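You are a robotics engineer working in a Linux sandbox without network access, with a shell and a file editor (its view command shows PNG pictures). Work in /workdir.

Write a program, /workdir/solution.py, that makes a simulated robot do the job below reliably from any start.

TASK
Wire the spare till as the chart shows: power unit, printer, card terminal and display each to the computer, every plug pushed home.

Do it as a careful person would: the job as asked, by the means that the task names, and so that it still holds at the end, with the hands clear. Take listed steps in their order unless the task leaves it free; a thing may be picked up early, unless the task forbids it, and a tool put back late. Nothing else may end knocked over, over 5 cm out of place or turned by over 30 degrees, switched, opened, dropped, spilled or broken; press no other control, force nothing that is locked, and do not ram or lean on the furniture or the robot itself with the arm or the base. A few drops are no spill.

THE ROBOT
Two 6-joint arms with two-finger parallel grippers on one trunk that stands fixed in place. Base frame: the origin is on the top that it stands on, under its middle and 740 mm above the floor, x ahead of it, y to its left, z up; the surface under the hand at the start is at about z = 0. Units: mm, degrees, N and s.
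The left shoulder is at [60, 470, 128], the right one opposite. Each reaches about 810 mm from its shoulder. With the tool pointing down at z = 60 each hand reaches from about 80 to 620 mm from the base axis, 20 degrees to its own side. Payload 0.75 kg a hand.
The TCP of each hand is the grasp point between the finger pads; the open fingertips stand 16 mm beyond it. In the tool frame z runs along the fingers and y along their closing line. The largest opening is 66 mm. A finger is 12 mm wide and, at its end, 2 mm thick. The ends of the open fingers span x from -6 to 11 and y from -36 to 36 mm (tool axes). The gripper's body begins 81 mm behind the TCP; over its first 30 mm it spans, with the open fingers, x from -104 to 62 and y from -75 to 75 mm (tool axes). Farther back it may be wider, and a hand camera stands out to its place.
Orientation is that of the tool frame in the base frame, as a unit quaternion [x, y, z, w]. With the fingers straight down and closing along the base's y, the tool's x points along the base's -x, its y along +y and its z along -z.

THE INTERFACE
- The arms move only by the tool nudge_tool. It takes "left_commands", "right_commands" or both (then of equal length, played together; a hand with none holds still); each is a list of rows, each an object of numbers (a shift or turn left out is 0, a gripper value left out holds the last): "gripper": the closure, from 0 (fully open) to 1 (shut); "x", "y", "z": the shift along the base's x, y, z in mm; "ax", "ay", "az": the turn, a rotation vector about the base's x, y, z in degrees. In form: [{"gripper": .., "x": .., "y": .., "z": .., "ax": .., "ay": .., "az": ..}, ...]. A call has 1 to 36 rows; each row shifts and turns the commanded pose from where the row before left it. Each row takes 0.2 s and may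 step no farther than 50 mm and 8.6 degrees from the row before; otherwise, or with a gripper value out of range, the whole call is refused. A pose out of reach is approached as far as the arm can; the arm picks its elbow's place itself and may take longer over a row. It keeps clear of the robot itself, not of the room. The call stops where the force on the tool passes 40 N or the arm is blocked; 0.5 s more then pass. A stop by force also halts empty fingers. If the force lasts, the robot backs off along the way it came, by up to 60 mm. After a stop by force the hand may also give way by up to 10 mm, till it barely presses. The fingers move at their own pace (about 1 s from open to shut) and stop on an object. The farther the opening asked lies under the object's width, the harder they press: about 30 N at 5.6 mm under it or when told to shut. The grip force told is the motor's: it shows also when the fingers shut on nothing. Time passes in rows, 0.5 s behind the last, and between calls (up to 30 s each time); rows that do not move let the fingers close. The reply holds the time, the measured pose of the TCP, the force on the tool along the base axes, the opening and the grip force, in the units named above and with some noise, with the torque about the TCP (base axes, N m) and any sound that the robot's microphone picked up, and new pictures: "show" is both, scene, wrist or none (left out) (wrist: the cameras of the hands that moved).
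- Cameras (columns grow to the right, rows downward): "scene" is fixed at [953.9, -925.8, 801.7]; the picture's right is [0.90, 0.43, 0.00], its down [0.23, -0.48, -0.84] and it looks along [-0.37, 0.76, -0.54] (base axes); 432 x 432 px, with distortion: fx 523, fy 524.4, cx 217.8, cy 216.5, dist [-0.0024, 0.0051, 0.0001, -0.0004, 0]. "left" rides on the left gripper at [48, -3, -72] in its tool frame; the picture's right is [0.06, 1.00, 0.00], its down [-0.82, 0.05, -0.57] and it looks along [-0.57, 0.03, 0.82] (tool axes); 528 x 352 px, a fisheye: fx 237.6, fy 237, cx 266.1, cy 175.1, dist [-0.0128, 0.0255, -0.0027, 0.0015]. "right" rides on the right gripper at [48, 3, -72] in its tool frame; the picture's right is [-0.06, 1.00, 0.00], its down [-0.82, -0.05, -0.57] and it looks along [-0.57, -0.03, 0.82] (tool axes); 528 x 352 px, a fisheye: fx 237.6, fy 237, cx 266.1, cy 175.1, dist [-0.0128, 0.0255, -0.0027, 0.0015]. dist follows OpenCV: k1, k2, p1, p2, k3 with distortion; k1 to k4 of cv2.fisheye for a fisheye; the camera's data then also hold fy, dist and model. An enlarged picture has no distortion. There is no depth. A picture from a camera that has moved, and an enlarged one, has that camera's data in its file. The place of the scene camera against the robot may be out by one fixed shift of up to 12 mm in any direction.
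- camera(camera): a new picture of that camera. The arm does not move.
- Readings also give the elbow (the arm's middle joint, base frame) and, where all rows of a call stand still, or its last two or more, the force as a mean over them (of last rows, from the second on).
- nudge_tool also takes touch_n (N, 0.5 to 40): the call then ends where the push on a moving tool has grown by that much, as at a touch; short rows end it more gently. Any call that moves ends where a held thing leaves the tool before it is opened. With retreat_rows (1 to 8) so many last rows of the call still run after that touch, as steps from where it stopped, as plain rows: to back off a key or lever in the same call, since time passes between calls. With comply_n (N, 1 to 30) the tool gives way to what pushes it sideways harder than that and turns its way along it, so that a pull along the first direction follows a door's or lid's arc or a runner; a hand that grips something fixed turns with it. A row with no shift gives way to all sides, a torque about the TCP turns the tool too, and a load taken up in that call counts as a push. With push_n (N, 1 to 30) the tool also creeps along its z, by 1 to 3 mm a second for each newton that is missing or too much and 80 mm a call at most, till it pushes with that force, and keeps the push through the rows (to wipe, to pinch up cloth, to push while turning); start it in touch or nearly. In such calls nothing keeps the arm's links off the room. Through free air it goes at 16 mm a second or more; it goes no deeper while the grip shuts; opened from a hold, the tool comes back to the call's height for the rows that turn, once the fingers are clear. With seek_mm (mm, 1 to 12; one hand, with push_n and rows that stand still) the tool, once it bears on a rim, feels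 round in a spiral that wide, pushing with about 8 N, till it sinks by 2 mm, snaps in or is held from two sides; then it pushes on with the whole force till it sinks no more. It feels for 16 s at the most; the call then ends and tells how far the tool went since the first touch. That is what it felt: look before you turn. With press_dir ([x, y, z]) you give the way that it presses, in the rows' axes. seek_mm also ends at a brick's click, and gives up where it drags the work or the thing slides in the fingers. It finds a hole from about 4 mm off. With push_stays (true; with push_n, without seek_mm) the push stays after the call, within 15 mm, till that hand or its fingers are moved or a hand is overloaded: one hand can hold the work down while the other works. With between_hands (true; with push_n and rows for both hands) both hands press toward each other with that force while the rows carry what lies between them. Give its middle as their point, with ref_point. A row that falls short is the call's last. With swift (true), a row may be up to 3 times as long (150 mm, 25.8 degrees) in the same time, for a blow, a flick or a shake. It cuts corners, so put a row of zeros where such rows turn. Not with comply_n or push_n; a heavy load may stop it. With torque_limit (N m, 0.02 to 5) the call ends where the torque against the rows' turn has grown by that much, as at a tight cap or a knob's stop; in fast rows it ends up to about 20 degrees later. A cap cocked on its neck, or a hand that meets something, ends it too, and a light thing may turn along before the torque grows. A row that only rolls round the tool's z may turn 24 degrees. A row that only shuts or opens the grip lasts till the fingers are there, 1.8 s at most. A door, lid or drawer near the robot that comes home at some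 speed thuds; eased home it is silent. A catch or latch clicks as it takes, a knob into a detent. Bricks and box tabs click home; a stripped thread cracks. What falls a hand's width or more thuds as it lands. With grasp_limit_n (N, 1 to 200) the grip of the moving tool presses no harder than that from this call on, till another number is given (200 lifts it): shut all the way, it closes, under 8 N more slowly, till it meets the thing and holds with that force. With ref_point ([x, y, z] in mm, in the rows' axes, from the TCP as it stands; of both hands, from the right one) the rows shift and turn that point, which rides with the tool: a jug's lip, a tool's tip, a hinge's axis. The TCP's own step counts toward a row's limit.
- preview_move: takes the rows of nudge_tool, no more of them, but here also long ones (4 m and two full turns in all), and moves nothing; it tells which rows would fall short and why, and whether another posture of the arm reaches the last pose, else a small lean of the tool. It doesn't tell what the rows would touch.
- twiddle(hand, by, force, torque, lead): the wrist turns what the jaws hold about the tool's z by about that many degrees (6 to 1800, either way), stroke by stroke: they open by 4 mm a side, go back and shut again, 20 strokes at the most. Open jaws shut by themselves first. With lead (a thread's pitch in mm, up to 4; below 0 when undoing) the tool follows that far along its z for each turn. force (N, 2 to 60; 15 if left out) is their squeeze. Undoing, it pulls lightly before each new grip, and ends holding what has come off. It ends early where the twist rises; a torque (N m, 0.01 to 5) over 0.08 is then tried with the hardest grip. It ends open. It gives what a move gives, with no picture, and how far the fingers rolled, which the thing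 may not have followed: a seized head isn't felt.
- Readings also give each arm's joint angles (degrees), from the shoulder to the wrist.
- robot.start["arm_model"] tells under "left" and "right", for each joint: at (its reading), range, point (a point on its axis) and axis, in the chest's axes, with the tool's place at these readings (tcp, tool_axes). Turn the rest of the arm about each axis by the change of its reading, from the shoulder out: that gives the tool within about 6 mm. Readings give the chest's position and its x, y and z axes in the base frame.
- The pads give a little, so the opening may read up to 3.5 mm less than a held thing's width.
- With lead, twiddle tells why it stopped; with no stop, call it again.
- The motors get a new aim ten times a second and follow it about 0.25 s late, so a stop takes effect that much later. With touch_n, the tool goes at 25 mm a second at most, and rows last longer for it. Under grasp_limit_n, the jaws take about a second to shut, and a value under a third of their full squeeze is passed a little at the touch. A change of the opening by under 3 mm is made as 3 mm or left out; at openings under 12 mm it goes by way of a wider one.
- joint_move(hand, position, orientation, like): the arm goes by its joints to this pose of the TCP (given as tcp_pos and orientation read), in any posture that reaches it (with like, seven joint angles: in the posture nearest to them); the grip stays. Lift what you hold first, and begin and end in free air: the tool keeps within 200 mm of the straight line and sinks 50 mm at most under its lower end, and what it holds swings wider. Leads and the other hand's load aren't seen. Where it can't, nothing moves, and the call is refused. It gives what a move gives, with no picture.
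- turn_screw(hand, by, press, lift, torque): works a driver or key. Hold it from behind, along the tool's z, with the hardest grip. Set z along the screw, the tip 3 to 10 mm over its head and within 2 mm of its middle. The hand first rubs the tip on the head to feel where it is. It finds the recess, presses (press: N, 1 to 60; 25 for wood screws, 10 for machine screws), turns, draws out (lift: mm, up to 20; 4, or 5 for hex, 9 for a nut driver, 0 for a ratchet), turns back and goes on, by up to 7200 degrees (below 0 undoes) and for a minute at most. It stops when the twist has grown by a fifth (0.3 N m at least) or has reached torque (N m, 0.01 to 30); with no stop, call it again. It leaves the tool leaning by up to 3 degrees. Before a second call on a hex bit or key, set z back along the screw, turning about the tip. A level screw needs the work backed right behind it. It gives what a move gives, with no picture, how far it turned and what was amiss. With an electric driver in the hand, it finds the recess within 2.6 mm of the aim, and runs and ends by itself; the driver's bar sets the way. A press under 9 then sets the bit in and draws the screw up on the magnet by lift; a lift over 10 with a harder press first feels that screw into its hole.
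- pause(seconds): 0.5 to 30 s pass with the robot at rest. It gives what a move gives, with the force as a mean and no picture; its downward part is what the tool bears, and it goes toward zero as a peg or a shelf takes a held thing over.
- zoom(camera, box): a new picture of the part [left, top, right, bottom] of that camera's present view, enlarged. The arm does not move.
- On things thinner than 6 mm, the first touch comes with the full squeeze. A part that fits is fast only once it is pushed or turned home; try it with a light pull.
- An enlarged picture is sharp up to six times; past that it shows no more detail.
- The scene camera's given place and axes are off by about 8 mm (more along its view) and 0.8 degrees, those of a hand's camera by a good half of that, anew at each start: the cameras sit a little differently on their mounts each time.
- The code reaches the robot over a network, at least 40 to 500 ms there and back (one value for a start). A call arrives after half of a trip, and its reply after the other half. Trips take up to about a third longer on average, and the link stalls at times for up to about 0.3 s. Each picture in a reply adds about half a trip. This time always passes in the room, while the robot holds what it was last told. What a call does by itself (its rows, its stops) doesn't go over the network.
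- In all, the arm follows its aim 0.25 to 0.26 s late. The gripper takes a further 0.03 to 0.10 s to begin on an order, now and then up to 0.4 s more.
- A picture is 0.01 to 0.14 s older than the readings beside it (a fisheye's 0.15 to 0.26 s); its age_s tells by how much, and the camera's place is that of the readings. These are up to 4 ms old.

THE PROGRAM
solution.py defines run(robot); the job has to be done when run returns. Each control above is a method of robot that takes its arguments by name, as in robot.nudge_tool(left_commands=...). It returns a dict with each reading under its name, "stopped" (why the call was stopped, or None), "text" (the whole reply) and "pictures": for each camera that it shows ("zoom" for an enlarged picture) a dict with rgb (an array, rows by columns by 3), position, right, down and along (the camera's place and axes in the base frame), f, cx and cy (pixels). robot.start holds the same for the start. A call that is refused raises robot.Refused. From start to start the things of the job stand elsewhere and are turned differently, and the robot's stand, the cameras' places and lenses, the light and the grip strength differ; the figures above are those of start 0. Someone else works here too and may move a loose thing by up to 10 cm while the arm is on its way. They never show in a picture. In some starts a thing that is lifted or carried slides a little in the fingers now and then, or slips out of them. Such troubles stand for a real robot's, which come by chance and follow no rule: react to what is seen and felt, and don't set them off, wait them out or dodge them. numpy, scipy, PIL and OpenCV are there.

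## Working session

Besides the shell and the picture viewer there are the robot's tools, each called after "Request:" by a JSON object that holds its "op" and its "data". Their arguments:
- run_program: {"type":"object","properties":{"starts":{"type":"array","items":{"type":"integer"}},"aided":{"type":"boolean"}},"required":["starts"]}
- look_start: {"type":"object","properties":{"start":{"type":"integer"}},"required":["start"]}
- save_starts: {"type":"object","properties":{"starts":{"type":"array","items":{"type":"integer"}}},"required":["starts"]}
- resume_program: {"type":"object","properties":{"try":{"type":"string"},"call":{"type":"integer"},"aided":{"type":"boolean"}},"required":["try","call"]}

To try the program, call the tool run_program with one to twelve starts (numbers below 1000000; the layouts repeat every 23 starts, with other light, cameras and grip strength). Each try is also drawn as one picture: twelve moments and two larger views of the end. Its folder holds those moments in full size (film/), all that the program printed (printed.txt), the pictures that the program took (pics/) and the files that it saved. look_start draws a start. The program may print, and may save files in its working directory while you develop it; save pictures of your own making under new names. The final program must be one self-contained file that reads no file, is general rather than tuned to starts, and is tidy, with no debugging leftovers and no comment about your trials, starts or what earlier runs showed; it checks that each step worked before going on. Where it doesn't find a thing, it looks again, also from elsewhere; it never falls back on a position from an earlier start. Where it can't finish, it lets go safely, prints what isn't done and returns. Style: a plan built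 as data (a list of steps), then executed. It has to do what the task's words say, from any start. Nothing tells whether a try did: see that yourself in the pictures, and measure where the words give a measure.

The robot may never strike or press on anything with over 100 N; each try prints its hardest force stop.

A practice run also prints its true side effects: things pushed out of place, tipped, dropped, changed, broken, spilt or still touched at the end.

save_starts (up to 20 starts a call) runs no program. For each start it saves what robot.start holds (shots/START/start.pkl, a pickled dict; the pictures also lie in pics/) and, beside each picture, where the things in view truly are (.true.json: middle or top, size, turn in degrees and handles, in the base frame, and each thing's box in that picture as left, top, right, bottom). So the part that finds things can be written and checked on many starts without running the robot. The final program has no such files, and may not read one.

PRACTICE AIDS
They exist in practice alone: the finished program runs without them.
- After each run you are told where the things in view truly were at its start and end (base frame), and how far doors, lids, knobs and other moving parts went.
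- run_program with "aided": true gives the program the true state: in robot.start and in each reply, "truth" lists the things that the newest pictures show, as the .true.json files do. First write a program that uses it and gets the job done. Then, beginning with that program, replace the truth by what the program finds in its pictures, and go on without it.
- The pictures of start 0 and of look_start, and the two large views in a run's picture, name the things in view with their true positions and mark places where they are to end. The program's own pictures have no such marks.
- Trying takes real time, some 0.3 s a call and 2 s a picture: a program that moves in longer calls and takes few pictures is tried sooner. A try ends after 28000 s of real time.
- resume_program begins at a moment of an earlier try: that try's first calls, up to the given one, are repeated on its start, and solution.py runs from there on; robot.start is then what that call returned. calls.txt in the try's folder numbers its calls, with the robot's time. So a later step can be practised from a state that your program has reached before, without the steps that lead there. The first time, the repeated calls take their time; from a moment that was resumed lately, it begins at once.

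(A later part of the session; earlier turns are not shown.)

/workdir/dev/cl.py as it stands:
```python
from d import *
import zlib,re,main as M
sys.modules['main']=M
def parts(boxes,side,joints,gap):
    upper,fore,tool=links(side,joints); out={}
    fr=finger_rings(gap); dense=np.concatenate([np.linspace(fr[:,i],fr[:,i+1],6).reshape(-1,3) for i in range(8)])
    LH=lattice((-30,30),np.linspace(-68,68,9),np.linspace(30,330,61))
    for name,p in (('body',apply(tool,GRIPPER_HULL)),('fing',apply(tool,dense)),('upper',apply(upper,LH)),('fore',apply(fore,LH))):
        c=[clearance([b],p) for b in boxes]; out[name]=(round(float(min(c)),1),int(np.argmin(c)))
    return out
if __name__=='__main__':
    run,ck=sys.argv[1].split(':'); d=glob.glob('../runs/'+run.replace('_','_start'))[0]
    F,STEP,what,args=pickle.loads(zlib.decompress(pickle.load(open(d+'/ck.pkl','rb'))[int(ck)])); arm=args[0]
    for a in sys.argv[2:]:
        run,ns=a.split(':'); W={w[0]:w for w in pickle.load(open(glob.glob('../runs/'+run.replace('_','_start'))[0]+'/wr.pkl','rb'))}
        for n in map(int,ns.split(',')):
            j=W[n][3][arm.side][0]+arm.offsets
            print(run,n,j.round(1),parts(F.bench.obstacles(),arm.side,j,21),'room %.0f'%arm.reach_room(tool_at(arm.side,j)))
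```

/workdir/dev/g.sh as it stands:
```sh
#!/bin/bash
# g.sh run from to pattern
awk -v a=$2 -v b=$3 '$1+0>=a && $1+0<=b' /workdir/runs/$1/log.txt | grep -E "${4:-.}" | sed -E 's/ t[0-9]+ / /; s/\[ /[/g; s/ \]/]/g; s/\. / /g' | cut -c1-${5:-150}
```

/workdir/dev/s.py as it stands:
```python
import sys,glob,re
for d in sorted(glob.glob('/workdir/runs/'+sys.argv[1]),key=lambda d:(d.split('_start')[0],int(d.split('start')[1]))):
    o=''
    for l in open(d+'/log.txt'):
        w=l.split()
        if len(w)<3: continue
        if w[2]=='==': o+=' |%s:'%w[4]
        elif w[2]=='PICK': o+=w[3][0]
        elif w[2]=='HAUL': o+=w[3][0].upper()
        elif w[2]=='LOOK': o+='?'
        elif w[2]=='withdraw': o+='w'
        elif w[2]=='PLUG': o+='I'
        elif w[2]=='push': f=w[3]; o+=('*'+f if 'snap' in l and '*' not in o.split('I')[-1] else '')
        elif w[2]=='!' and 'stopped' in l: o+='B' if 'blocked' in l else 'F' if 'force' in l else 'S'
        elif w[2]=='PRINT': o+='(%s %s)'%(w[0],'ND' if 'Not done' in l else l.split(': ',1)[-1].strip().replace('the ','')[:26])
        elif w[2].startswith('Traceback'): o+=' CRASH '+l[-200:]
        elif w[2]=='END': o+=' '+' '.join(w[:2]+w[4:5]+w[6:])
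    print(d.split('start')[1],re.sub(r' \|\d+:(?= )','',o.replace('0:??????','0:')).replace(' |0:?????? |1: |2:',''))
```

Request:
{"op": "run_program", "data": {"starts": [227,228,237,238,240,241,242,243,229,245,247,248], "aided": true}}

```text
start 227: the program ran to its end; ended at 1497 s after 916 calls; force stops 1, the hardest at 40 N; side effects: none; picture: runs/055_start227/film.png
truly, at the start (base frame, mm): red lead middle [462.0, 140.0, 3.0]; red plug middle [508.0, 20.0, 6.0], turned -162.0 degrees; red plug middle [463.0, 5.0, 6.0], turned -162.0 degrees; blue lead middle [515.0, 24.0, 3.0]; blue plug middle [518.0, -108.0, 6.0], turned 171.0 degrees; blue plug middle [470.0, -100.0, 6.0], turned 171.0 degrees; yellow lead middle [458.0, -352.0, 3.0]; yellow plug middle [507.0, -235.0, 6.0], turned -25.0 degrees; yellow plug middle [463.0, -215.0, 6.0], turned -25.0 degrees; green lead middle [635.0, -311.0, 3.0]; green plug middle [621.0, -180.0, 6.0], turned 17.0 degrees; green plug middle [575.0, -193.0, 6.0], turned 17.0 degrees; wiring chart middle [83.0, -176.0, 210.0], turned 39.0 degrees
truly, at the end (base frame, mm): red lead middle [556.0, -300.0, 17.0]; red plug middle [441.0, -410.0, 35.0], turned 90.0 degrees; red plug middle [440.0, -178.0, 36.0], turned 91.0 degrees; blue lead middle [565.0, -211.0, 17.0]; blue plug middle [442.0, -295.0, 36.0], turned 92.0 degrees; yellow lead middle [563.0, 16.0, 14.0]; yellow plug middle [439.0, -74.0, 36.0], turned 90.0 degrees; green lead middle [559.0, 90.0, 18.0]; green plug middle [441.0, 200.0, 36.0], turned 90.0 degrees; green plug middle [442.0, -21.0, 36.0], turned 92.0 degrees

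start 228: the program ran to its end; ended at 1553 s after 972 calls; force stops 0; side effects: none; picture: runs/055_start228/film.png
truly, at the start (base frame, mm): red lead middle [554.0, 326.0, 3.0]; red plug middle [522.0, 198.0, 6.0], turned 156.0 degrees; red plug middle [478.0, 218.0, 6.0], turned 156.0 degrees; blue lead middle [652.0, 174.0, 2.0]; blue plug middle [631.0, 43.0, 6.0], turned 160.0 degrees; blue plug middle [586.0, 60.0, 6.0], turned 160.0 degrees; yellow lead middle [469.0, -161.0, 3.0]; yellow plug middle [503.0, -31.0, 6.0], turned -5.0 degrees; yellow plug middle [456.0, -27.0, 6.0], turned -5.0 degrees; green lead middle [618.0, -192.0, 3.0]; green plug middle [642.0, -62.0, 6.0], turned 0.0 degrees; green plug middle [594.0, -62.0, 6.0], turned 0.0 degrees; wiring chart middle [213.0, 13.0, 210.0], turned 94.0 degrees
truly, at the end (base frame, mm): red lead middle [557.0, -143.0, 17.0]; red plug middle [440.0, -260.0, 36.0], turned 90.0 degrees; red plug middle [440.0, -28.0, 36.0], turned 89.0 degrees; blue lead middle [564.0, -60.0, 18.0]; blue plug middle [441.0, -145.0, 37.0], turned 90.0 degrees; blue plug middle [441.0, 24.0, 36.0], turned 89.0 degrees; yellow lead middle [566.0, 154.0, 16.0]; yellow plug middle [439.0, 229.0, 36.0], turned 88.0 degrees; yellow plug middle [439.0, 76.0, 36.0], turned 91.0 degrees; green lead middle [559.0, 240.0, 17.0]; green plug middle [441.0, 350.0, 36.0], turned 90.0 degrees; green plug middle [441.0, 128.0, 35.0], turned 90.0 degrees

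start 237: the program ran to its end; ended at 1391 s after 968 calls; force stops 8, the hardest at 44 N; side effects: none; picture: runs/055_start237/film.png
truly, at the start (base frame, mm): red lead middle [518.0, 170.0, 3.0]; red plug middle [517.0, 38.0, 6.0], turned 169.0 degrees; red plug middle [470.0, 47.0, 6.0], turned 169.0 degrees; blue lead middle [640.0, 242.0, 3.0]; blue plug middle [625.0, 111.0, 6.0], turned 163.0 degrees; blue plug middle [579.0, 125.0, 6.0], turned 163.0 degrees; yellow lead middle [488.0, -302.0, 3.0]; yellow plug middle [531.0, -175.0, 6.0], turned -8.0 degrees; yellow plug middle [483.0, -168.0, 6.0], turned -8.0 degrees; green lead middle [572.0, -192.0, 3.0]; green plug middle [620.0, -71.0, 6.0], turned -16.0 degrees; green plug middle [574.0, -58.0, 6.0], turned -16.0 degrees; wiring chart middle [174.0, -137.0, 210.0], turned 97.0 degrees
truly, at the end (base frame, mm): red lead middle [556.0, -245.0, 18.0]; red plug middle [440.0, -360.0, 36.0], turned 90.0 degrees; red plug middle [441.0, -128.0, 35.0], turned 90.0 degrees; blue lead middle [564.0, -160.0, 17.0]; blue plug middle [441.0, -245.0, 35.0], turned 90.0 degrees; blue plug middle [441.0, -76.0, 36.0], turned 90.0 degrees; yellow lead middle [565.0, 53.0, 16.0]; yellow plug middle [439.0, 130.0, 36.0], turned 90.0 degrees; yellow plug middle [439.0, -24.0, 36.0], turned 90.0 degrees; green lead middle [559.0, 143.0, 17.0]; green plug middle [441.0, 250.0, 36.0], turned 90.0 degrees; green plug middle [442.0, 28.0, 36.0], turned 89.0 degrees

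start 238: the program ran to its end; ended at 1267 s after 898 calls; force stops 4, the hardest at 50 N; side effects: none; picture: runs/055_start238/film.png
truly, at the start (base frame, mm): red lead middle [572.0, 209.0, 3.0]; red plug middle [518.0, 92.0, 6.0], turned 151.0 degrees; red plug middle [479.0, 113.0, 6.0], turned 144.0 degrees; blue lead middle [639.0, 193.0, 4.0]; blue plug middle [629.0, 61.0, 6.0], turned 167.0 degrees; blue plug middle [582.0, 74.0, 6.0], turned 164.0 degrees; yellow lead middle [553.0, -314.0, 3.0]; yellow plug middle [541.0, -181.0, 6.0], turned 16.0 degrees; yellow plug middle [495.0, -194.0, 6.0], turned 16.0 degrees; green lead middle [519.0, -186.0, 4.0]; green plug middle [583.0, -71.0, 6.0], turned -16.0 degrees; green plug middle [537.0, -58.0, 6.0], turned -16.0 degrees; wiring chart middle [135.0, -19.0, 210.0], turned 88.0 degrees
truly, at the end (base frame, mm): red lead middle [557.0, -245.0, 17.0]; red plug middle [440.0, -360.0, 36.0], turned 90.0 degrees; red plug middle [440.0, -128.0, 36.0], turned 90.0 degrees; blue lead middle [564.0, -160.0, 16.0]; blue plug middle [441.0, -245.0, 36.0], turned 91.0 degrees; blue plug middle [441.0, -76.0, 36.0], turned 89.0 degrees; yellow lead middle [565.0, 53.0, 16.0]; yellow plug middle [439.0, 130.0, 36.0], turned 89.0 degrees; yellow plug middle [439.0, -24.0, 36.0], turned 90.0 degrees; green lead middle [560.0, 138.0, 18.0]; green plug middle [441.0, 250.0, 36.0], turned 90.0 degrees; green plug middle [442.0, 28.0, 35.0], turned 90.0 degrees

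start 240: the program ran to its end; ended at 2618 s after 1801 calls; force stops 3, the hardest at 48 N; side effects: none; picture: runs/055_start240/film.png
truly, at the start (base frame, mm): red lead middle [509.0, 74.0, 3.0]; red plug middle [547.0, -52.0, 6.0], turned -174.0 degrees; red plug middle [499.0, -58.0, 6.0], turned -174.0 degrees; blue lead middle [589.0, 242.0, 3.0]; blue plug middle [630.0, 116.0, 6.0], turned -172.0 degrees; blue plug middle [582.0, 110.0, 6.0], turned -172.0 degrees; yellow lead middle [497.0, -326.0, 3.0]; yellow plug middle [487.0, -193.0, 6.0], turned 15.0 degrees; yellow plug middle [440.0, -205.0, 6.0], turned 15.0 degrees; green lead middle [651.0, -328.0, 2.0]; green plug middle [623.0, -199.0, 6.0], turned 23.0 degrees; green plug middle [579.0, -218.0, 6.0], turned 23.0 degrees; wiring chart middle [168.0, -125.0, 210.0], turned 88.0 degrees
truly, at the end (base frame, mm): red lead middle [237.0, 185.0, 3.0]; red plug middle [209.0, 308.0, 6.0], turned -10.0 degrees; blue lead middle [591.0, 240.0, 4.0]; blue plug middle [631.0, 112.0, 6.0], turned -170.0 degrees; blue plug middle [582.0, 110.0, 6.0], turned -172.0 degrees; yellow lead middle [543.0, -40.0, 5.0]; yellow plug middle [593.0, -165.0, 6.0], turned -154.0 degrees; yellow plug middle [605.0, -152.0, 6.0], turned -155.0 degrees; green lead middle [529.0, -74.0, 3.0]; green plug middle [511.0, -222.0, 6.0], turned 170.0 degrees

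start 241: the program ran to its end; ended at 1387 s after 1000 calls; force stops 0; side effects: none; picture: runs/055_start241/film.png
truly, at the start (base frame, mm): red lead middle [522.0, 113.0, 3.0]; red plug middle [536.0, -18.0, 6.0], turned 176.0 degrees; red plug middle [488.0, -14.0, 6.0], turned 176.0 degrees; blue lead middle [638.0, 184.0, 3.0]; blue plug middle [634.0, 52.0, 6.0], turned 168.0 degrees; blue plug middle [587.0, 62.0, 6.0], turned 168.0 degrees; yellow lead middle [477.0, -321.0, 3.0]; yellow plug middle [536.0, -201.0, 6.0], turned -16.0 degrees; yellow plug middle [489.0, -188.0, 6.0], turned -16.0 degrees; green lead middle [620.0, -283.0, 3.0]; green plug middle [641.0, -152.0, 6.0], turned 2.0 degrees; green plug middle [593.0, -153.0, 6.0], turned 2.0 degrees; wiring chart middle [149.0, 76.0, 210.0], turned 95.0 degrees
truly, at the end (base frame, mm): red lead middle [557.0, -244.0, 16.0]; red plug middle [441.0, -360.0, 35.0], turned 90.0 degrees; red plug middle [440.0, -128.0, 35.0], turned 90.0 degrees; blue lead middle [563.0, -162.0, 13.0]; blue plug middle [441.0, -245.0, 36.0], turned 90.0 degrees; blue plug middle [441.0, -76.0, 35.0], turned 89.0 degrees; yellow lead middle [565.0, 59.0, 16.0]; yellow plug middle [439.0, 130.0, 36.0], turned 90.0 degrees; yellow plug middle [439.0, -24.0, 36.0], turned 90.0 degrees; green lead middle [559.0, 141.0, 17.0]; green plug middle [441.0, 250.0, 36.0], turned 90.0 degrees; green plug middle [441.0, 28.0, 35.0], turned 91.0 degrees

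start 242: the program ran to its end; ended at 1798 s after 999 calls; force stops 2, the hardest at 49 N; side effects: none; picture: runs/055_start242/film.png
truly, at the start (base frame, mm): red lead middle [476.0, 182.0, 3.0]; red plug middle [532.0, 62.0, 6.0], turned -165.0 degrees; red plug middle [486.0, 50.0, 6.0], turned -165.0 degrees; blue lead middle [605.0, 179.0, 3.0]; blue plug middle [627.0, 49.0, 6.0], turned 179.0 degrees; blue plug middle [579.0, 49.0, 6.0], turned 179.0 degrees; yellow lead middle [481.0, -319.0, 3.0]; yellow plug middle [541.0, -199.0, 6.0], turned -16.0 degrees; yellow plug middle [494.0, -186.0, 6.0], turned -16.0 degrees; green lead middle [575.0, -162.0, 3.0]; green plug middle [543.0, -38.0, 6.0], turned 17.0 degrees; green plug middle [497.0, -53.0, 6.0], turned 17.0 degrees; wiring chart middle [154.0, 30.0, 210.0], turned 82.0 degrees
truly, at the end (base frame, mm): red lead middle [557.0, -245.0, 16.0]; red plug middle [441.0, -360.0, 36.0], turned 91.0 degrees; red plug middle [441.0, -128.0, 35.0], turned 90.0 degrees; blue lead middle [564.0, -160.0, 15.0]; blue plug middle [441.0, -245.0, 35.0], turned 90.0 degrees; blue plug middle [441.0, -76.0, 36.0], turned 89.0 degrees; yellow lead middle [565.0, 53.0, 15.0]; yellow plug middle [439.0, 129.0, 35.0], turned 89.0 degrees; yellow plug middle [439.0, -24.0, 36.0], turned 91.0 degrees; green lead middle [558.0, 146.0, 18.0]; green plug middle [441.0, 250.0, 36.0], turned 90.0 degrees; green plug middle [441.0, 28.0, 36.0], turned 90.0 degrees

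start 243: the program ran to its end; ended at 1310 s after 909 calls; force stops 0; side effects: none; picture: runs/055_start243/film.png
truly, at the start (base frame, mm): red lead middle [464.0, 74.0, 3.0]; red plug middle [526.0, -32.0, 6.0], turned -146.0 degrees; red plug middle [487.0, -59.0, 6.0], turned -146.0 degrees; blue lead middle [636.0, 173.0, 3.0]; blue plug middle [595.0, 48.0, 6.0], turned 152.0 degrees; blue plug middle [553.0, 71.0, 6.0], turned 152.0 degrees; yellow lead middle [522.0, -279.0, 3.0]; yellow plug middle [516.0, -146.0, 6.0], turned 13.0 degrees; yellow plug middle [468.0, -155.0, 6.0], turned 14.0 degrees; green lead middle [584.0, -371.0, 4.0]; green plug middle [621.0, -235.0, 6.0], turned -7.0 degrees; green plug middle [573.0, -250.0, 6.0], turned -12.0 degrees; wiring chart middle [150.0, -180.0, 210.0], turned 96.0 degrees
truly, at the end (base frame, mm): red lead middle [556.0, -252.0, 16.0]; red plug middle [441.0, -360.0, 35.0], turned 90.0 degrees; red plug middle [441.0, -128.0, 35.0], turned 90.0 degrees; blue lead middle [564.0, -160.0, 14.0]; blue plug middle [441.0, -245.0, 36.0], turned 90.0 degrees; blue plug middle [441.0, -76.0, 36.0], turned 90.0 degrees; yellow lead middle [565.0, 54.0, 16.0]; yellow plug middle [439.0, 130.0, 36.0], turned 90.0 degrees; yellow plug middle [439.0, -24.0, 36.0], turned 91.0 degrees; green lead middle [559.0, 138.0, 17.0]; green plug middle [441.0, 250.0, 35.0], turned 90.0 degrees; green plug middle [441.0, 28.0, 36.0], turned 90.0 degrees

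start 229: the program ran to its end; ended at 1661 s after 919 calls; force stops 0; side effects: none; picture: runs/055_start229/film.png
truly, at the start (base frame, mm): red lead middle [468.0, 124.0, 3.0]; red plug middle [509.0, -1.0, 6.0], turned -171.0 degrees; red plug middle [461.0, -9.0, 6.0], turned -171.0 degrees; blue lead middle [586.0, 157.0, 3.0]; blue plug middle [617.0, 28.0, 6.0], turned -177.0 degrees; blue plug middle [569.0, 26.0, 6.0], turned -177.0 degrees; yellow lead middle [465.0, -325.0, 3.0]; yellow plug middle [520.0, -208.0, 6.0], turned -25.0 degrees; yellow plug middle [476.0, -188.0, 6.0], turned -25.0 degrees; green lead middle [582.0, -241.0, 3.0]; green plug middle [614.0, -113.0, 6.0], turned -3.0 degrees; green plug middle [566.0, -110.0, 6.0], turned -3.0 degrees; wiring chart middle [158.0, -108.0, 210.0], turned 98.0 degrees
truly, at the end (base frame, mm): red lead middle [557.0, -245.0, 17.0]; red plug middle [440.0, -360.0, 35.0], turned 91.0 degrees; red plug middle [440.0, -128.0, 36.0], turned 90.0 degrees; blue lead middle [564.0, -160.0, 15.0]; blue plug middle [441.0, -245.0, 36.0], turned 91.0 degrees; blue plug middle [441.0, -76.0, 36.0], turned 90.0 degrees; yellow lead middle [564.0, 68.0, 17.0]; yellow plug middle [439.0, 130.0, 36.0], turned 91.0 degrees; yellow plug middle [439.0, -24.0, 36.0], turned 91.0 degrees; green lead middle [559.0, 140.0, 17.0]; green plug middle [441.0, 250.0, 36.0], turned 90.0 degrees; green plug middle [441.0, 28.0, 35.0], turned 90.0 degrees

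start 245: the program ran to its end; ended at 1688 s after 974 calls; force stops 0; side effects: none; picture: runs/055_start245/film.png
truly, at the start (base frame, mm): red lead middle [488.0, 125.0, 3.0]; red plug middle [523.0, -2.0, 6.0], turned -175.0 degrees; red plug middle [476.0, -6.0, 6.0], turned -175.0 degrees; blue lead middle [617.0, 144.0, 3.0]; blue plug middle [636.0, 13.0, 6.0], turned 178.0 degrees; blue plug middle [588.0, 15.0, 6.0], turned 178.0 degrees; yellow lead middle [455.0, -346.0, 3.0]; yellow plug middle [503.0, -233.0, 6.0], turned -30.0 degrees; yellow plug middle [461.0, -209.0, 6.0], turned -30.0 degrees; green lead middle [553.0, -212.0, 3.0]; green plug middle [519.0, -85.0, 6.0], turned 23.0 degrees; green plug middle [475.0, -104.0, 6.0], turned 23.0 degrees; wiring chart middle [168.0, -184.0, 210.0], turned 89.0 degrees
truly, at the end (base frame, mm): red lead middle [557.0, -295.0, 18.0]; red plug middle [440.0, -410.0, 36.0], turned 90.0 degrees; red plug middle [440.0, -178.0, 36.0], turned 90.0 degrees; blue lead middle [564.0, -212.0, 16.0]; blue plug middle [441.0, -295.0, 36.0], turned 90.0 degrees; blue plug middle [441.0, -126.0, 36.0], turned 90.0 degrees; yellow lead middle [561.0, 25.0, 16.0]; yellow plug middle [439.0, 80.0, 36.0], turned 91.0 degrees; yellow plug middle [439.0, -74.0, 36.0], turned 90.0 degrees; green lead middle [559.0, 92.0, 18.0]; green plug middle [441.0, 200.0, 36.0], turned 90.0 degrees; green plug middle [442.0, -22.0, 36.0], turned 90.0 degrees

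start 247: the program ran to its end; ended at 1347 s after 927 calls; force stops 0; side effects: none; picture: runs/055_start247/film.png
truly, at the start (base frame, mm): red lead middle [474.0, 147.0, 3.0]; red plug middle [533.0, 29.0, 6.0], turned -164.0 degrees; red plug middle [487.0, 16.0, 6.0], turned -164.0 degrees; blue lead middle [671.0, 183.0, -1.0]; blue plug middle [629.0, 58.0, 6.0], turned 151.0 degrees; blue plug middle [587.0, 81.0, 6.0], turned 151.0 degrees; yellow lead middle [519.0, -315.0, 4.0]; yellow plug middle [526.0, -181.0, 6.0], turned 3.0 degrees; yellow plug middle [477.0, -187.0, 6.0], turned 10.0 degrees; green lead middle [532.0, -260.0, 3.0]; green plug middle [622.0, -165.0, 6.0], turned -34.0 degrees; green plug middle [583.0, -137.0, 6.0], turned -33.0 degrees; wiring chart middle [184.0, 61.0, 210.0], turned 75.0 degrees
truly, at the end (base frame, mm): red lead middle [557.0, -244.0, 17.0]; red plug middle [442.0, -360.0, 35.0], turned 91.0 degrees; red plug middle [440.0, -128.0, 36.0], turned 90.0 degrees; blue lead middle [564.0, -160.0, 17.0]; blue plug middle [441.0, -245.0, 36.0], turned 90.0 degrees; blue plug middle [441.0, -76.0, 36.0], turned 90.0 degrees; yellow lead middle [566.0, 55.0, 16.0]; yellow plug middle [440.0, 130.0, 36.0], turned 88.0 degrees; yellow plug middle [439.0, -24.0, 36.0], turned 89.0 degrees; green lead middle [559.0, 138.0, 18.0]; green plug middle [441.0, 250.0, 36.0], turned 90.0 degrees; green plug middle [441.0, 28.0, 36.0], turned 90.0 degrees

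start 248: the program ran to its end; ended at 1489 s after 1014 calls; force stops 0; side effects: none; picture: runs/055_start248/film.png
truly, at the start (base frame, mm): red lead middle [502.0, 93.0, 3.0]; red plug middle [552.0, -36.0, 6.0], turned -169.0 degrees; red plug middle [501.0, -34.0, 6.0], turned -165.0 degrees; blue lead middle [514.0, 161.0, 4.0]; blue plug middle [596.0, 58.0, 6.0], turned -150.0 degrees; blue plug middle [554.0, 34.0, 6.0], turned -152.0 degrees; yellow lead middle [458.0, -282.0, 3.0]; yellow plug middle [501.0, -161.0, 6.0], turned -20.0 degrees; yellow plug middle [456.0, -145.0, 6.0], turned -20.0 degrees; green lead middle [614.0, -260.0, 3.0]; green plug middle [640.0, -130.0, 6.0], turned -1.0 degrees; green plug middle [592.0, -129.0, 6.0], turned -1.0 degrees; wiring chart middle [146.0, -140.0, 210.0], turned 94.0 degrees
truly, at the end (base frame, mm): red lead middle [556.0, -242.0, 17.0]; red plug middle [440.0, -360.0, 36.0], turned 90.0 degrees; red plug middle [441.0, -128.0, 35.0], turned 90.0 degrees; blue lead middle [561.0, -160.0, 11.0]; blue plug middle [441.0, -245.0, 35.0], turned 91.0 degrees; blue plug middle [441.0, -76.0, 35.0], turned 90.0 degrees; yellow lead middle [563.0, 67.0, 16.0]; yellow plug middle [439.0, 130.0, 36.0], turned 90.0 degrees; yellow plug middle [439.0, -24.0, 36.0], turned 90.0 degrees; green lead middle [559.0, 140.0, 18.0]; green plug middle [441.0, 250.0, 36.0], turned 90.0 degrees; green plug middle [441.0, 28.0, 36.0], turned 90.0 degrees
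```

```bash
cd /workdir/dev; python s.py '055*' | cut -c1-900; python cl2.py 400 '055*' | cut -c1-140
```

```text
227  |4:RL |5:RL |6:LR |7:rI*16.00rI*16.00 |8:LR |9:rI*20.00rI*16.00 |10:L |11:l(478 plug is not where it was s)l(490 plug is not where it was s)LllF(564 stopped in row 2 (left han)LllI*22rrIw*12.00 |12:L |13:lrI*18lI*12.00 916 t1495 1873 187 filled 8
228  |4:RL |5:RL |6:LLR |7:LR |8:rI*16.00rI*22 |9:?R |10:??rlI*18rI*16.00 |11:??L |12:lI*22lI*20.00 |13:??L |14:lI*16.00lI*20.00 972 t1548 1883 159 filled 8
229  |4:RL |5:RL |6:LR |7:rI*18rI*16.00 |8:LR |9:rI*16.00rI*16.00 |10:?L |11:lI*16.00lrI*22 |12:?L |13:llI*16.00lI*22 919 t1652 1880 154 filled 8
237  |4:RL |5:RL |6:LR |7:rrI*18rI*12.00 |8:LRS(474 stopped in row 34 (right h)R |9:rI*16.00rI*16.00 |10:?LF |11:lI*12.00lrI*18 |12:L |13:lI*20.00lIFwFFFFFF*18.00 968 t1389 1730 159 filled 8
238  |4:RL |5:RL |6:LR |7:rI*20.00rI*18 |8:LR |9:rI*22.50rI*16.00 |10:?LF |11:lIF*22.50lrI*18 |12:?L |13:lI*16.00lIFwF*20.00 898 t1263 1637 142 filled 8
240  |4:RRL(131 cord is not where it was s)L(181 fingers did not get cord a)L(198 cord is not where it was s)L(213 cord is not where it was s)(216 ND) |5:RL(258 cord is not where it was s)L(305 fingers did not get cord a)RL(387 fingers did not get cord a)L(431 fingers did not get cord a)(436 ND) |6:L(448 cord is not where it was s)L(485 fingers did not get cord a)L(535 fingers did not get cord a)L(579 fingers did not get cord a)(584 ND) |7:l(596 plug is not where it was s)l(611 plug is not where it was s)L(660 fingers did not get cord a)L(713 fingers did not get cord a)L(766 fingers did not get cord a)(772 ND) |8:L?????????R(851 cord is not where it was s)?????????LF(943 fingers did not get cord a)???LF(987 stopped in row 7 (left han)?????????L(1061 fingers did not get cord a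)(1066 ND) |9:???????????L(1129 cord is not where it was s)???????????L(1198 cord is not where it was s)???LS(1244
 1801 t2617 2544 313 filled 0
241  |4:??RL |5:R(168 cord is not where it was s)RL |6:LR |7:rI*18rI*16.00 |8:LR |9:rI*20.00rI*12.00 |10:L |11:lI*16.00l??rIwrI*18 |12:L |13:llI*16.00lI*18 1000 t1385 1793 159 filled 8
242  |4:RL |5:RL |6:LR |7:rI*12rI*20.00 |8:LR |9:rI*16.00rI*20.00 |10:?LF |11:lI*18rrI*18 |12:L |13:lIFww(807 arm is kept off its course)llI*20.00lI*18 999 t1789 2042 162 filled 8
243  |4:RL |5:RL |6:LLR |7:rI*18rI*16.00 |8:LR |9:rI*20.00rI*16.00 |10:??L |11:lI*16.00lrI*22 |12:??L |13:lI*18lI*20.00 909 t1308 1665 156 filled 8
245  |4:RL |5:RL |6:LR |7:rI*12.00rI*20.00 |8:LR |9:rI*16.00rI*20.00 |10:?L |11:lrI*18llI*18 |12:??L |13:??????LlI*16.00lrI*18 974 t1682 1969 180 filled 8
247  |4:RL |5:RL |6:LLR |7:rI*18rI*12.00 |8:LR |9:rI*20.00rI*12.00 |10:?L |11:lIw*12.00lrI*18 |12:?L |13:lIw*16.00lI*16.00 927 t1345 1705 152 filled 8
248  |4:RL |5:RL |6:LR |7:rIw*16.00rI*18 |8:???R???R(473 cord is not where it was s)???RR |9:rI*16.00rI*16.00 |10:?L |11:lI*18lrI*18 |12:?L |13:lI*16.00lI*18 1014 t1484 1875 160 filled 8
227 840 g comp 451  | x-12.8 z1.2 lean 12.1 roll -0.1: d 8.5* fing -0.5 room 17
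228 434 r comp 441  | x-8.7 z-0.5 lean 0.4 roll 0.2: d 12.* fing 3.2 room 15
228 562 b comp 447  | x-10.6 z0.2 lean 9.9 roll -0.1: d 9.4* fing 1.5 room 15
229 680 y comp 451  | x-10.3 z4.6 lean 13.1 roll 0.2: d 13.1* fing 0.0 room 19
229 855 g comp 438  | x-10.3 z0.2 lean 7.8 roll 0.5: d 9.6* fing -0.9 room 24
237 744 y comp 447  | x-12.4 z2.3 lean 8.9 roll -0.4: d 13.9* fing 1.8 room 15
237 875 g comp 442  | x-9.7 z0. lean 9.7 roll 0.2: d 7.5* fing -1.1 room 20
238 677 y comp 445  | x-12.3 z1.9 lean 7.6 roll 0.1: d 13.* fing 2.5 room 13
238 812 g comp 444  | x-11. z0.5 lean 9.7 roll -0.1: d 7.6 fing 0.3 room 19 | x-11. z0.5 lean 11.3 roll -0.3: d 7.2* fing 0.1 room 18
241 705 y comp 447  | x-12.5 z6.6 lean 4.8 roll 1.3: d 21. fing -0.4 room 14
241 769 y comp 447  | x-9.4 z1.6 lean 5.1 roll 1.3: d 13.3* fing 1.4 room 13
241 936 g comp 442  | x-11.2 z3.1 lean 7.8 roll 0.1: d 8.5* fing 1.0 room 22
242 678 y comp 448  | x-14.3 z1.1 lean 10. roll -0.2: d 13.6* fing 1.8 room 19
242 766 g comp 440  | x-11.3 z-0.3 lean 7.2 roll 0.8: d -9.8 fing 11.2 room 38
242 934 g comp 440  | x-12.1 z-0. lean 7.8 roll -0.1: d 9.6* fing 1.7 room 18
243 707 y comp 450  | x-11.7 z-1.3 lean 6.5 roll -1.: d 13.2* fing 1.0 room 13
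243 794 g comp 438  | x-12.9 z0.8 lean 7.7 roll -0.6: d 9.1* fing 0.3 room 21
245 904 g comp 448  | x-11.9 z1.9 lean 11.6 roll 0.4: d 8.2* fing -0.4 room 22
247 312 b comp 400  | x-9.8 z-0.3 lean 1.2 roll 0.1: d 10.2* fing 3.0 room 36
247 701 y comp 451  | x-12.2 z-0.3 lean 8. roll 0.6: d 13.6* fing 1.2 room 13
247 789 g comp 437  | x-14.2 z3.8 lean 8.4 roll 1.6: d 7.9 fing 9.9 room 29 | x-12.5 z3.6 lean 6.8 roll 1.2: d 9.6* fing 8.6 room 11
248 802 y comp 444  | x-9.9 z3.6 lean 15. roll -0.: d 13.5* fing 0.8 room 14
248 938 g comp 444  | x-12.3 z1. lean 10.1 roll -0.1: d 9.* fing 0.5 room 19
```

```bash
cd /workdir/dev; ./g.sh 055_start240 0 216 '.' 210 | grep -v " CK \|==" | head -70; sed -n 1,52p src/d_bench.py; sed -n 86,218p src/d_bench.py
```

```text
15 chart None
15 row [411.1 -97.7 0 0 0 -0.5] 3
15 cal 8 [0.1 0.1 3.3 -0.4 0 -0.2 0 0 0 0 0 0 0 0 0 0 0 0.] [418.1 -83.9 0.5] [-312.2 -196.6 181.8 303.3]
15 chart None
15 LOOK [415.7 166.1 50.]
19 cal 9 [-16.6 -6.7 23.2 -0.4 -0.5 -0.3 0.2 -0 0.1 1.2 0.8 3.3 0 0 0 0 0 0.] [430.6 -117.9 1.2] [-313.2 -197.3 182.1 304.6]
19 cal 9 [-16.6 -6.7 23.2 -0.4 -0.5 -0.3 0.2 -0 0.1 1.2 0.8 3.3 0 0 0 0 0 0.] [430.5 -117.9 1.2] [-313.2 -197.3 182.1 304.6]
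19 LOOK [429.3 -57.9 50.]
22 cal 9 [-16.6 -6.7 23.2 -0.4 -0.5 -0.3 0.2 -0 0.1 1.2 0.8 3.3 0 0 0 0 0 0.] [430.5 -117.9 1.2] [-313.2 -197.3 182.1 304.6]
22 cal 9 [-16.6 -6.7 23.2 -0.4 -0.5 -0.3 0.2 -0 0.1 1.2 0.8 3.3 0 0 0 0 0 0.] [430.5 -117.9 1.2] [-313.2 -197.3 182.1 304.6]
22 LOOK [559.9 -85.3 0.]
31 mount [-2.2 -4.8 -1.6 0.5 -0.2 0.2]
32 cal 9 [-16.9 -5.6 21.3 -0.4 -0.5 -0.2 0.1 -0.1 0.1 0.4 0.8 3.2 0 0 0 0 0 0.] [432.4 -114.9 1.1] [-313.1 -197.2 181.9 304.3]
32 cal 9 [-16.9 -5.6 21.3 -0.4 -0.5 -0.2 0.1 -0.1 0.1 0.4 0.8 3.2 0 0 0 0 0 0.] [432.4 -114.9 1.1] [-313.1 -197.2 181.9 304.3]
32 chart None
32 LOOK [437.3 -364.8 50.]
38 cal 11 [-9.8 -4 18.6 -0.6 0 -0.2 0.2 -0.1 0.2 1.4 1.6 6 -1 0.1 -0.1 -3.1 -0.9 0.3] [425.7 -94.9 1.] [-302.3 -192.8 178 298.6]
38 cal 11 [-9.8 -4 18.6 -0.6 0 -0.2 0.2 -0.1 0.2 1.4 1.6 6 -1 0.1 -0.1 -3.1 -0.9 0.3] [425.7 -94.9 1.] [-302.3 -192.8 178 298.6]
38 LOOK [426.7 -154.9 50.]
41 cal 14 [-10.8 8.9 8.1 -0.1 0.3 0.3 0.5 0 0.4 4 1.7 6.6 -0.8 0.2 0 -1.6 -1.1 3.6] [436.6 -68.9 -0.5] [-311.4 -198.5 178.3 298.2]
41 cal 16 [-12.3 10.8 4.9 -0.1 0.4 -0 0.5 0 0.4 4.1 1.8 7 -0.7 -0 -0.1 -2 -0.8 3.7] [434.7 -68 -0.6] [-312.5 -198.9 179 299.4]
41 LOOK [564.4 -99.3 0.]
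50 mount [-5.5 3.9 -1.2 0.4 -0.2 -0.7]
51 cal 17 [-12.1 11.5 1.5 -0.1 0.5 0.1 0.5 0.1 0.5 4.6 1.9 7.3 -0.8 0.2 0.1 -1.7 -0.8 4.4] [436.9 -61.5 -0.6] [-311.2 -197 178.3 298.3]
51 cal 24 [-13.7 9.4 -5.1 -0.2 0.7 0.1 0.5 0.1 0.5 4.6 2.1 8 -0.5 0.1 0.2 -1.9 -0.7 4.3] [434.1 -60.5 -0.6] [-311 -196.9 178.4 299.2]
51 chart None
60 survey red ([555 -64 275.] [507 -69 274.]) (1652 1440 1823 1700)
60 survey blue ([639 103 277.] [592 97 277.]) (1652 1440 1823 1700)
60 survey yellow ([495 -205 104.]) (1652 1440 1823 1700)
60 survey green ([630 -210 111.] [585 -229 112.]) (1652 1440 1823 1700)
60 snags {'red': np.int64(0), 'blue': np.int64(0), 'yellow': np.int64(0), 'green': np.int64(0)}
60 cal 24 [-13.7 9.4 -5.1 -0.2 0.7 0.1 0.5 0.1 0.5 4.6 2.1 8 -0.5 0.1 0.2 -1.9 -0.7 4.3] [434.1 -60.5 -0.6] [-311 -196.9 178.4 299.2]
67 survey green ([585 -229 112.] [630 -210 111.]) (1652 1441 1830 1702)
67 HAUL right green 0.43 0.43 [656.6 -413.3] [0 -90 0.] to TUG False
73 cord [0 -2 0.] 0.65
82 pinched 2.10 [0.7 -1 -1.] [-3.8 -0.4 2.6]
90 cal 24 [-13.7 9.4 -5.1 -0.2 0.7 0.1 0.5 0.1 0.5 4.6 2.1 8 -0.5 0.1 0.2 -1.9 -0.7 4.3] [434.1 -60.5 -0.6] [-311 -196.9 178.4 299.2]
97 survey green ([572 -153 64.] [646 -154 65.]) (1649 1440 1785 1218)
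97 HAUL right green 2.93 0.45 [568.5 -364.2] [38.7 90 0.] to [512 -221 254.] False
102 cord [3 12.3 3.] 0.68
111 pinched 2.10 [-0.3 4.2 -0.8] [-13 -2.4 11.3]
119 cal 24 [-13.7 9.4 -5.1 -0.2 0.7 0.1 0.5 0.1 0.5 4.6 2.1 8 -0.5 0.1 0.2 -1.9 -0.7 4.3] [434.1 -60.5 -0.6] [-311 -196.9 178.4 299.2]
126 survey green ([467 -181 62.] [515 -243 73.]) (1650 1440 1650 1452)
126 HAUL left green 1.38 0.62 [593 -23.] [25.9 90 0.] to [518 359 284.] True
131 cord [0 0 0.] 0.30
131 PRINT Setback in trying to clear the green lead away: the cord is not where it was seen
136 cal 24 [-13.7 9.4 -5.1 -0.2 0.7 0.1 0.5 0.1 0.5 4.6 2.1 8 -0.5 0.1 0.2 -1.9 -0.7 4.3] [434.1 -60.5 -0.6] [-311 -196.9 178.4 299.2]
143 survey green ([467 -181 62.] [515 -242 73.]) (1650 1441 1650 1452)
143 HAUL left green 1.41 0.64 [593 -23.] [25.9 90 0.] to [518 359 254.] True
148 cord [0 0 0.] 0.30
158 pinched 0.00 [2.4 1.7 -12.4] [0.4 -0.3 0.1]
170 pinched 0.00 [3.7 3.6 -13.] [2.1 -1.4 2.6]
180 pinched 0.00 [0.2 0.3 -4.7] [6.9 -7 -1.]
181 PRINT Setback in trying to clear the green lead away: the fingers did not get the cord alone
186 cal 24 [-13.7 9.4 -5.1 -0.2 0.7 0.1 0.5 0.1 0.5 4.6 2.1 8 -0.5 0.1 0.2 -1.9 -0.7 4.3] [434.1 -60.5 -0.6] [-311 -196.9 178.4 299.2]
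193 survey green ([467 -181 62.] [512 -253 258.]) (1651 1440 1644 1463)
193 HAUL left green 1.50 0.66 [589.7 -24.4] [15.6 90 -12.] to [504 379 239.] True
198 cord [4.8 8.9 3.] 0.21
198 PRINT Setback in trying to clear the green lead away: the cord is not where it was seen
201 cal 24 [-13.7 9.4 -5.1 -0.2 0.7 0.1 0.5 0.1 0.5 4.6 2.1 8 -0.5 0.1 0.2 -1.9 -0.7 4.3] [434.1 -60.5 -0.6] [-311 -196.9 178.4 299.2]
208 survey green ([467 -181 62.] [512 -253 258.]) (1649 1440 1638 1463)
208 HAUL left green 1.47 0.68 [589.3 -26.1] [20.9 90 0.] to [533 359 284.] True
213 cord [2 2 0.] 0.20
213 PRINT Setback in trying to clear the green lead away: the cord is not where it was seen
216 PRINT Not done
216 cal 24 [-13.7 9.4 -5.1 -0.2 0.7 0.1 0.5 0.1 0.5 4.6 2.1 8 -0.5 0.1 0.2 -1.9 -0.7 4.3] [434.1 -60.5 -0.6] [-311 -196.9 178.4 299.2]
# -------------------------------------------------------------------------------------------- bench

HAND_SIGHT = 340.0  # how far off a hand's camera still places things well

Socket = namedtuple("Socket", "colour device")
Sighting = namedtuple("Sighting", "arm reading local mark")  # a mark is a socket, or a ray of the scene camera


class Bench:
    """Where things are. The row's x points out of the devices' faces and its y runs along them."""

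    def __init__(self, rig):
        self.rig = rig
        self.row = self.first_row = self.chart = None
        self.along = {Socket(colour, "computer"): (i - 1.5) * SOCKET_PITCH for i, colour in enumerate(COLOURS)}
        self.sightings, self.errors = [], np.zeros(21)
        self.filled = set()
        self.plugs, self.cords, self.laid = [], {}, {}

    def local(self, points):
        return apply(inverse(self.row), points)

    def sockets(self, colour):
        """A lead's sockets, first that of the plug which lies on the left when both point at the row."""
        sockets = [Socket(colour, "computer"), Socket(colour, DEVICES[colour])]
        if sockets[1] not in self.along:
            raise Trouble(f"the {DEVICES[colour]} has not been found")
        return sorted(sockets, key=self.along.get)

    def loose(self, colour):
        return 2 - sum(socket.colour == colour for socket in self.filled)

    def socket_pose(self, socket):
        return self.row @ flat(0, self.along[socket], SOCKET_Z, 180)

    def seated_pose(self, socket):
        return self.socket_pose(socket) @ shift(-BODY[socket.colour][0])

    @property
    def cramped(self):
        """Whether the printer's lead, once plugged in, crosses the strip of table that both arms reach."""
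        return self.local([0, 0, 0])[1] - self.along[Socket("blue", "computer")] < 45

    def on_table(self, points):
        x, y, _ = np.moveaxis(self.local(points), -1, 0)
        return (x > np.where(np.abs(y) > ROW_HALF, -320, -12)) & (x < TABLE_FRONT + 30) & (np.abs(y) < TABLE_HALF - 15)

    def in_sight(self, points):
        """Whether the scene camera sees these points."""
        lines = points[..., None, :] + np.arange(1, 8)[:, None] / 40 * (self.rig.scene_pose[:3, 3] - points[..., None, :])
        return self.rig.in_scene(points) & (clearance(self.housings(), lines) > 12)

            for socket in (Socket(colour, "computer"), Socket(colour, DEVICES[colour])):
                if socket in self.along:
                    misses = np.hypot(x, y - self.along[socket])
                else:
                    aside = y * np.sign(self.along[Socket(colour, "computer")])
                    misses = np.where((aside > 145) & (aside < ROW_HALF), np.abs(x), np.inf)
                if misses.min(initial=np.inf) < slack:
                    self.note(arm, view, points[misses.argmin()], socket)
        self.calibrate()
        view.pose = self.rig.scene_pose if arm is None else arm.pose @ arm.mount

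    def scene_ray(self, point):
        return unit(apply(inverse(self.rig.scene_pose), point))

    def calibrate(self):
        """Fits the scene camera's error, both arms' joint offsets and the row to all sightings."""
        if not self.sightings:
            return
        told, arms = camera_pose(self.rig.scene), self.rig.arms
        loose = [socket for socket in self.along if socket.device != "computer"]
        local = np.array([s.local for s in self.sightings])
        sight, distance = unit(local), length(local)

        def unpack(x):
            return (told @ twist(x[:6]), x[6:18].reshape(2, 6), self.first_row @ flat(x[18], x[19], 0, x[20]),
                    {**self.along, **dict(zip(loose, x[21:]))})

        def misses(x):
            scene, offsets, row, along = unpack(x)
            cameras, marks = np.tile(scene, (len(local), 1, 1)), []
            for arm, its in zip(arms, offsets):
                own = [i for i, s in enumerate(self.sightings) if s.arm is arm]
                readings = np.reshape([self.sightings[i].reading for i in own], (-1, 6))
                cameras[own] = tool_at(arm.side, readings + its) @ arm.mount
            for s in self.sightings:
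                if isinstance(s.mark, Socket):
                    marks.append(apply(row, [0, along[s.mark], SOCKET_Z + LABEL_UP]))
                else:
                    ray = scene[:3, :3] @ s.mark
                    marks.append(scene[:3, 3] + ray * (LYING_Z - scene[2, 3]) / ray[2])
            miss = apply(inverse(cameras), np.array(marks)[:, None])[:, 0] - local
            farther = np.sum(miss * sight, 1)
            return np.r_[(miss - farther[:, None] * sight).ravel(), farther / (1.2 + (distance / 110) ** 2)]

        x = np.r_[self.errors, [self.along[socket] for socket in loose]]
        spread = [12, 12, 18, .6, .6, .6] + 2 * [.85, .45, .55, 2.3, 1.1, 2.5] + [40, 40, 5] + len(loose) * [1e4]
        for scale in (8, 3, 1.2):
            x = solve(misses, x, spread, scale, 1)
        self.errors = x[:21]
        self.rig.scene_pose, (arms[0].offsets, arms[1].offsets), self.row, self.along = unpack(x)

    def hide_devices(self, view, grow):
        solids = [apply(T, np.maximum(CORNERS * half, [-1e3, -1e3, 0])) for T, half in self.housings()]
        view.hidden |= view.cover([corners - 8 * self.row[:3, 0] for corners in solids])
        solids = [apply(self.socket_pose(socket), LABEL_OUTLINE[0]) for socket in self.along]
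        solids += [apply(self.seated_pose(s) @ shift(-5), CORNERS * (BODY[s.colour] + [5, 0, 0])) for s in self.filled]
        view.hidden |= view.cover(solids, grow)

    def table_view(self):
        return self.rig.scene_view(apply(self.row, lattice((-20, TABLE_FRONT + 25), (-560, 560), (0, 40))))

    def forget_leads(self):
        self.plugs, self.cords = [], {colour: np.zeros((0, 3)) for colour in COLOURS}

    def cord_points(self, view, colour, within):
        """What a view shows of a lead. One that is plugged in sags from its sockets to the table."""
        uv = np.argwhere(view.coloured(colour))[:, ::-1]
        points = view.at_height(uv, CORD_Z)
        for _ in range(0 if self.loose(colour) else 4):
            points = view.at_height(uv, np.interp(self.local(points)[:, :1], (45, 170), (SOCKET_Z, CORD_Z)))
        return 2 * np.unique((points[within(points)] / 2).round(), axis=0)

    def note_leads(self, view, colour, sight):
        """Adds the cords that a view shows, and the loose plugs of one colour."""
        def within(points):
            return self.on_table(points) & (length(points - view.pose[:3, 3]) < sight)

        self.hide_devices(view, 5)
        for each in COLOURS:
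            self.cords[each] = np.r_[self.cords[each], self.cord_points(view, each, within)]
        self.plugs += [plug for plug in find_plugs(view, colour, within)
                       if all(length(plug[:3, 3] - known[:3, 3]) > 22 for known in self.plugs)]
        del self.plugs[self.loose(colour):]

    def clutter(self, colour):
        """A tree of the points where other leads lie, and of where cords come out of sockets."""
        points = [self.laid.get(each, cord) if len(cord) < 200 else cord for each, cord in self.cords.items() if each != colour]
        points += [apply(self.socket_pose(socket), lattice(range(-90, 0, 5), [0], [0])) for socket in self.filled]
        return cKDTree(np.concatenate(points)[:, :2])

    def trace(self, colour):
        """A tree of a loose lead's points, the run of cord from each to the nearer plug, and which that is."""
        cord = self.cords[colour]
        if len(cord) < 50:
            return None
        thickest = cord[cKDTree(cord).query_ball_point(cord, 9, return_length=True).argmax()]
        ends = [plug[:3, 3] for plug in self.plugs] or [thickest]
        tree = cKDTree(np.r_[ends, 4 * np.unique((cord / 4).round(), axis=0)] * [1, 1, 0])
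        run, _, end = dijkstra(tree.sparse_distance_matrix(tree, 26).tocsr(), indices=range(len(ends)),
                               min_only=True, return_predecessors=True)
        return tree, run, end

    def bend(self, colour, slack=0):
        """The frame at a loose lead's middle, with its x towards the plugs. With slack, one side may be unseen."""
        cord, trace = self.cords[colour], self.trace(colour)
        if trace is None:
            return None
        off = np.abs(trace[1] - HALF_LEAD)
        middle = trace[0].data[off.argmin()]
        distances = length(cord - middle)
        ways = unit(cord - middle)[(distances > 14) & (distances < 28)]
        cut_off = off.min() >= slack and length(ways.sum(0)) >= 0.9 * len(ways)
        return None if off.min() > 70 or cut_off else flat(*middle, bearing(cord[distances < 90].mean(0) - middle))

    def overhangs(self, colour):
        trace = self.trace(colour)
        return trace is not None and self.local(trace[0].data[trace[1] < HALF_LEAD])[:, 0].max() > TABLE_FRONT + 20

    def snag(self, view, colour):
        """How badly a lead would catch on others if lifted: a little under them, a lot if wound round them."""
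        trace, snag = self.trace(colour), 0
        for other in set(COLOURS) - {colour} if trace else ():
            tree, run, end = trace
            under, over = (tree.query(find_crossings(view, *pair))[1] for pair in ((colour, other), (other, colour)))
            wound = any(run[o] < run[u] - 8 and (end[o] == end[u] or run[u] > HALF_LEAD - 25) for u in under for o in over)
            snag += np.sum(run[under] > 35) + 10 * wound
        return snag

    def shows_plug(self, view, socket):
        top = apply(self.seated_pose(socket), lattice(range(-10, 11, 5), (-4, 0, 4), [LYING_Z]))
        return sample(view.coloured(socket.colour), view.project(top), 0).mean() > 0.3
```

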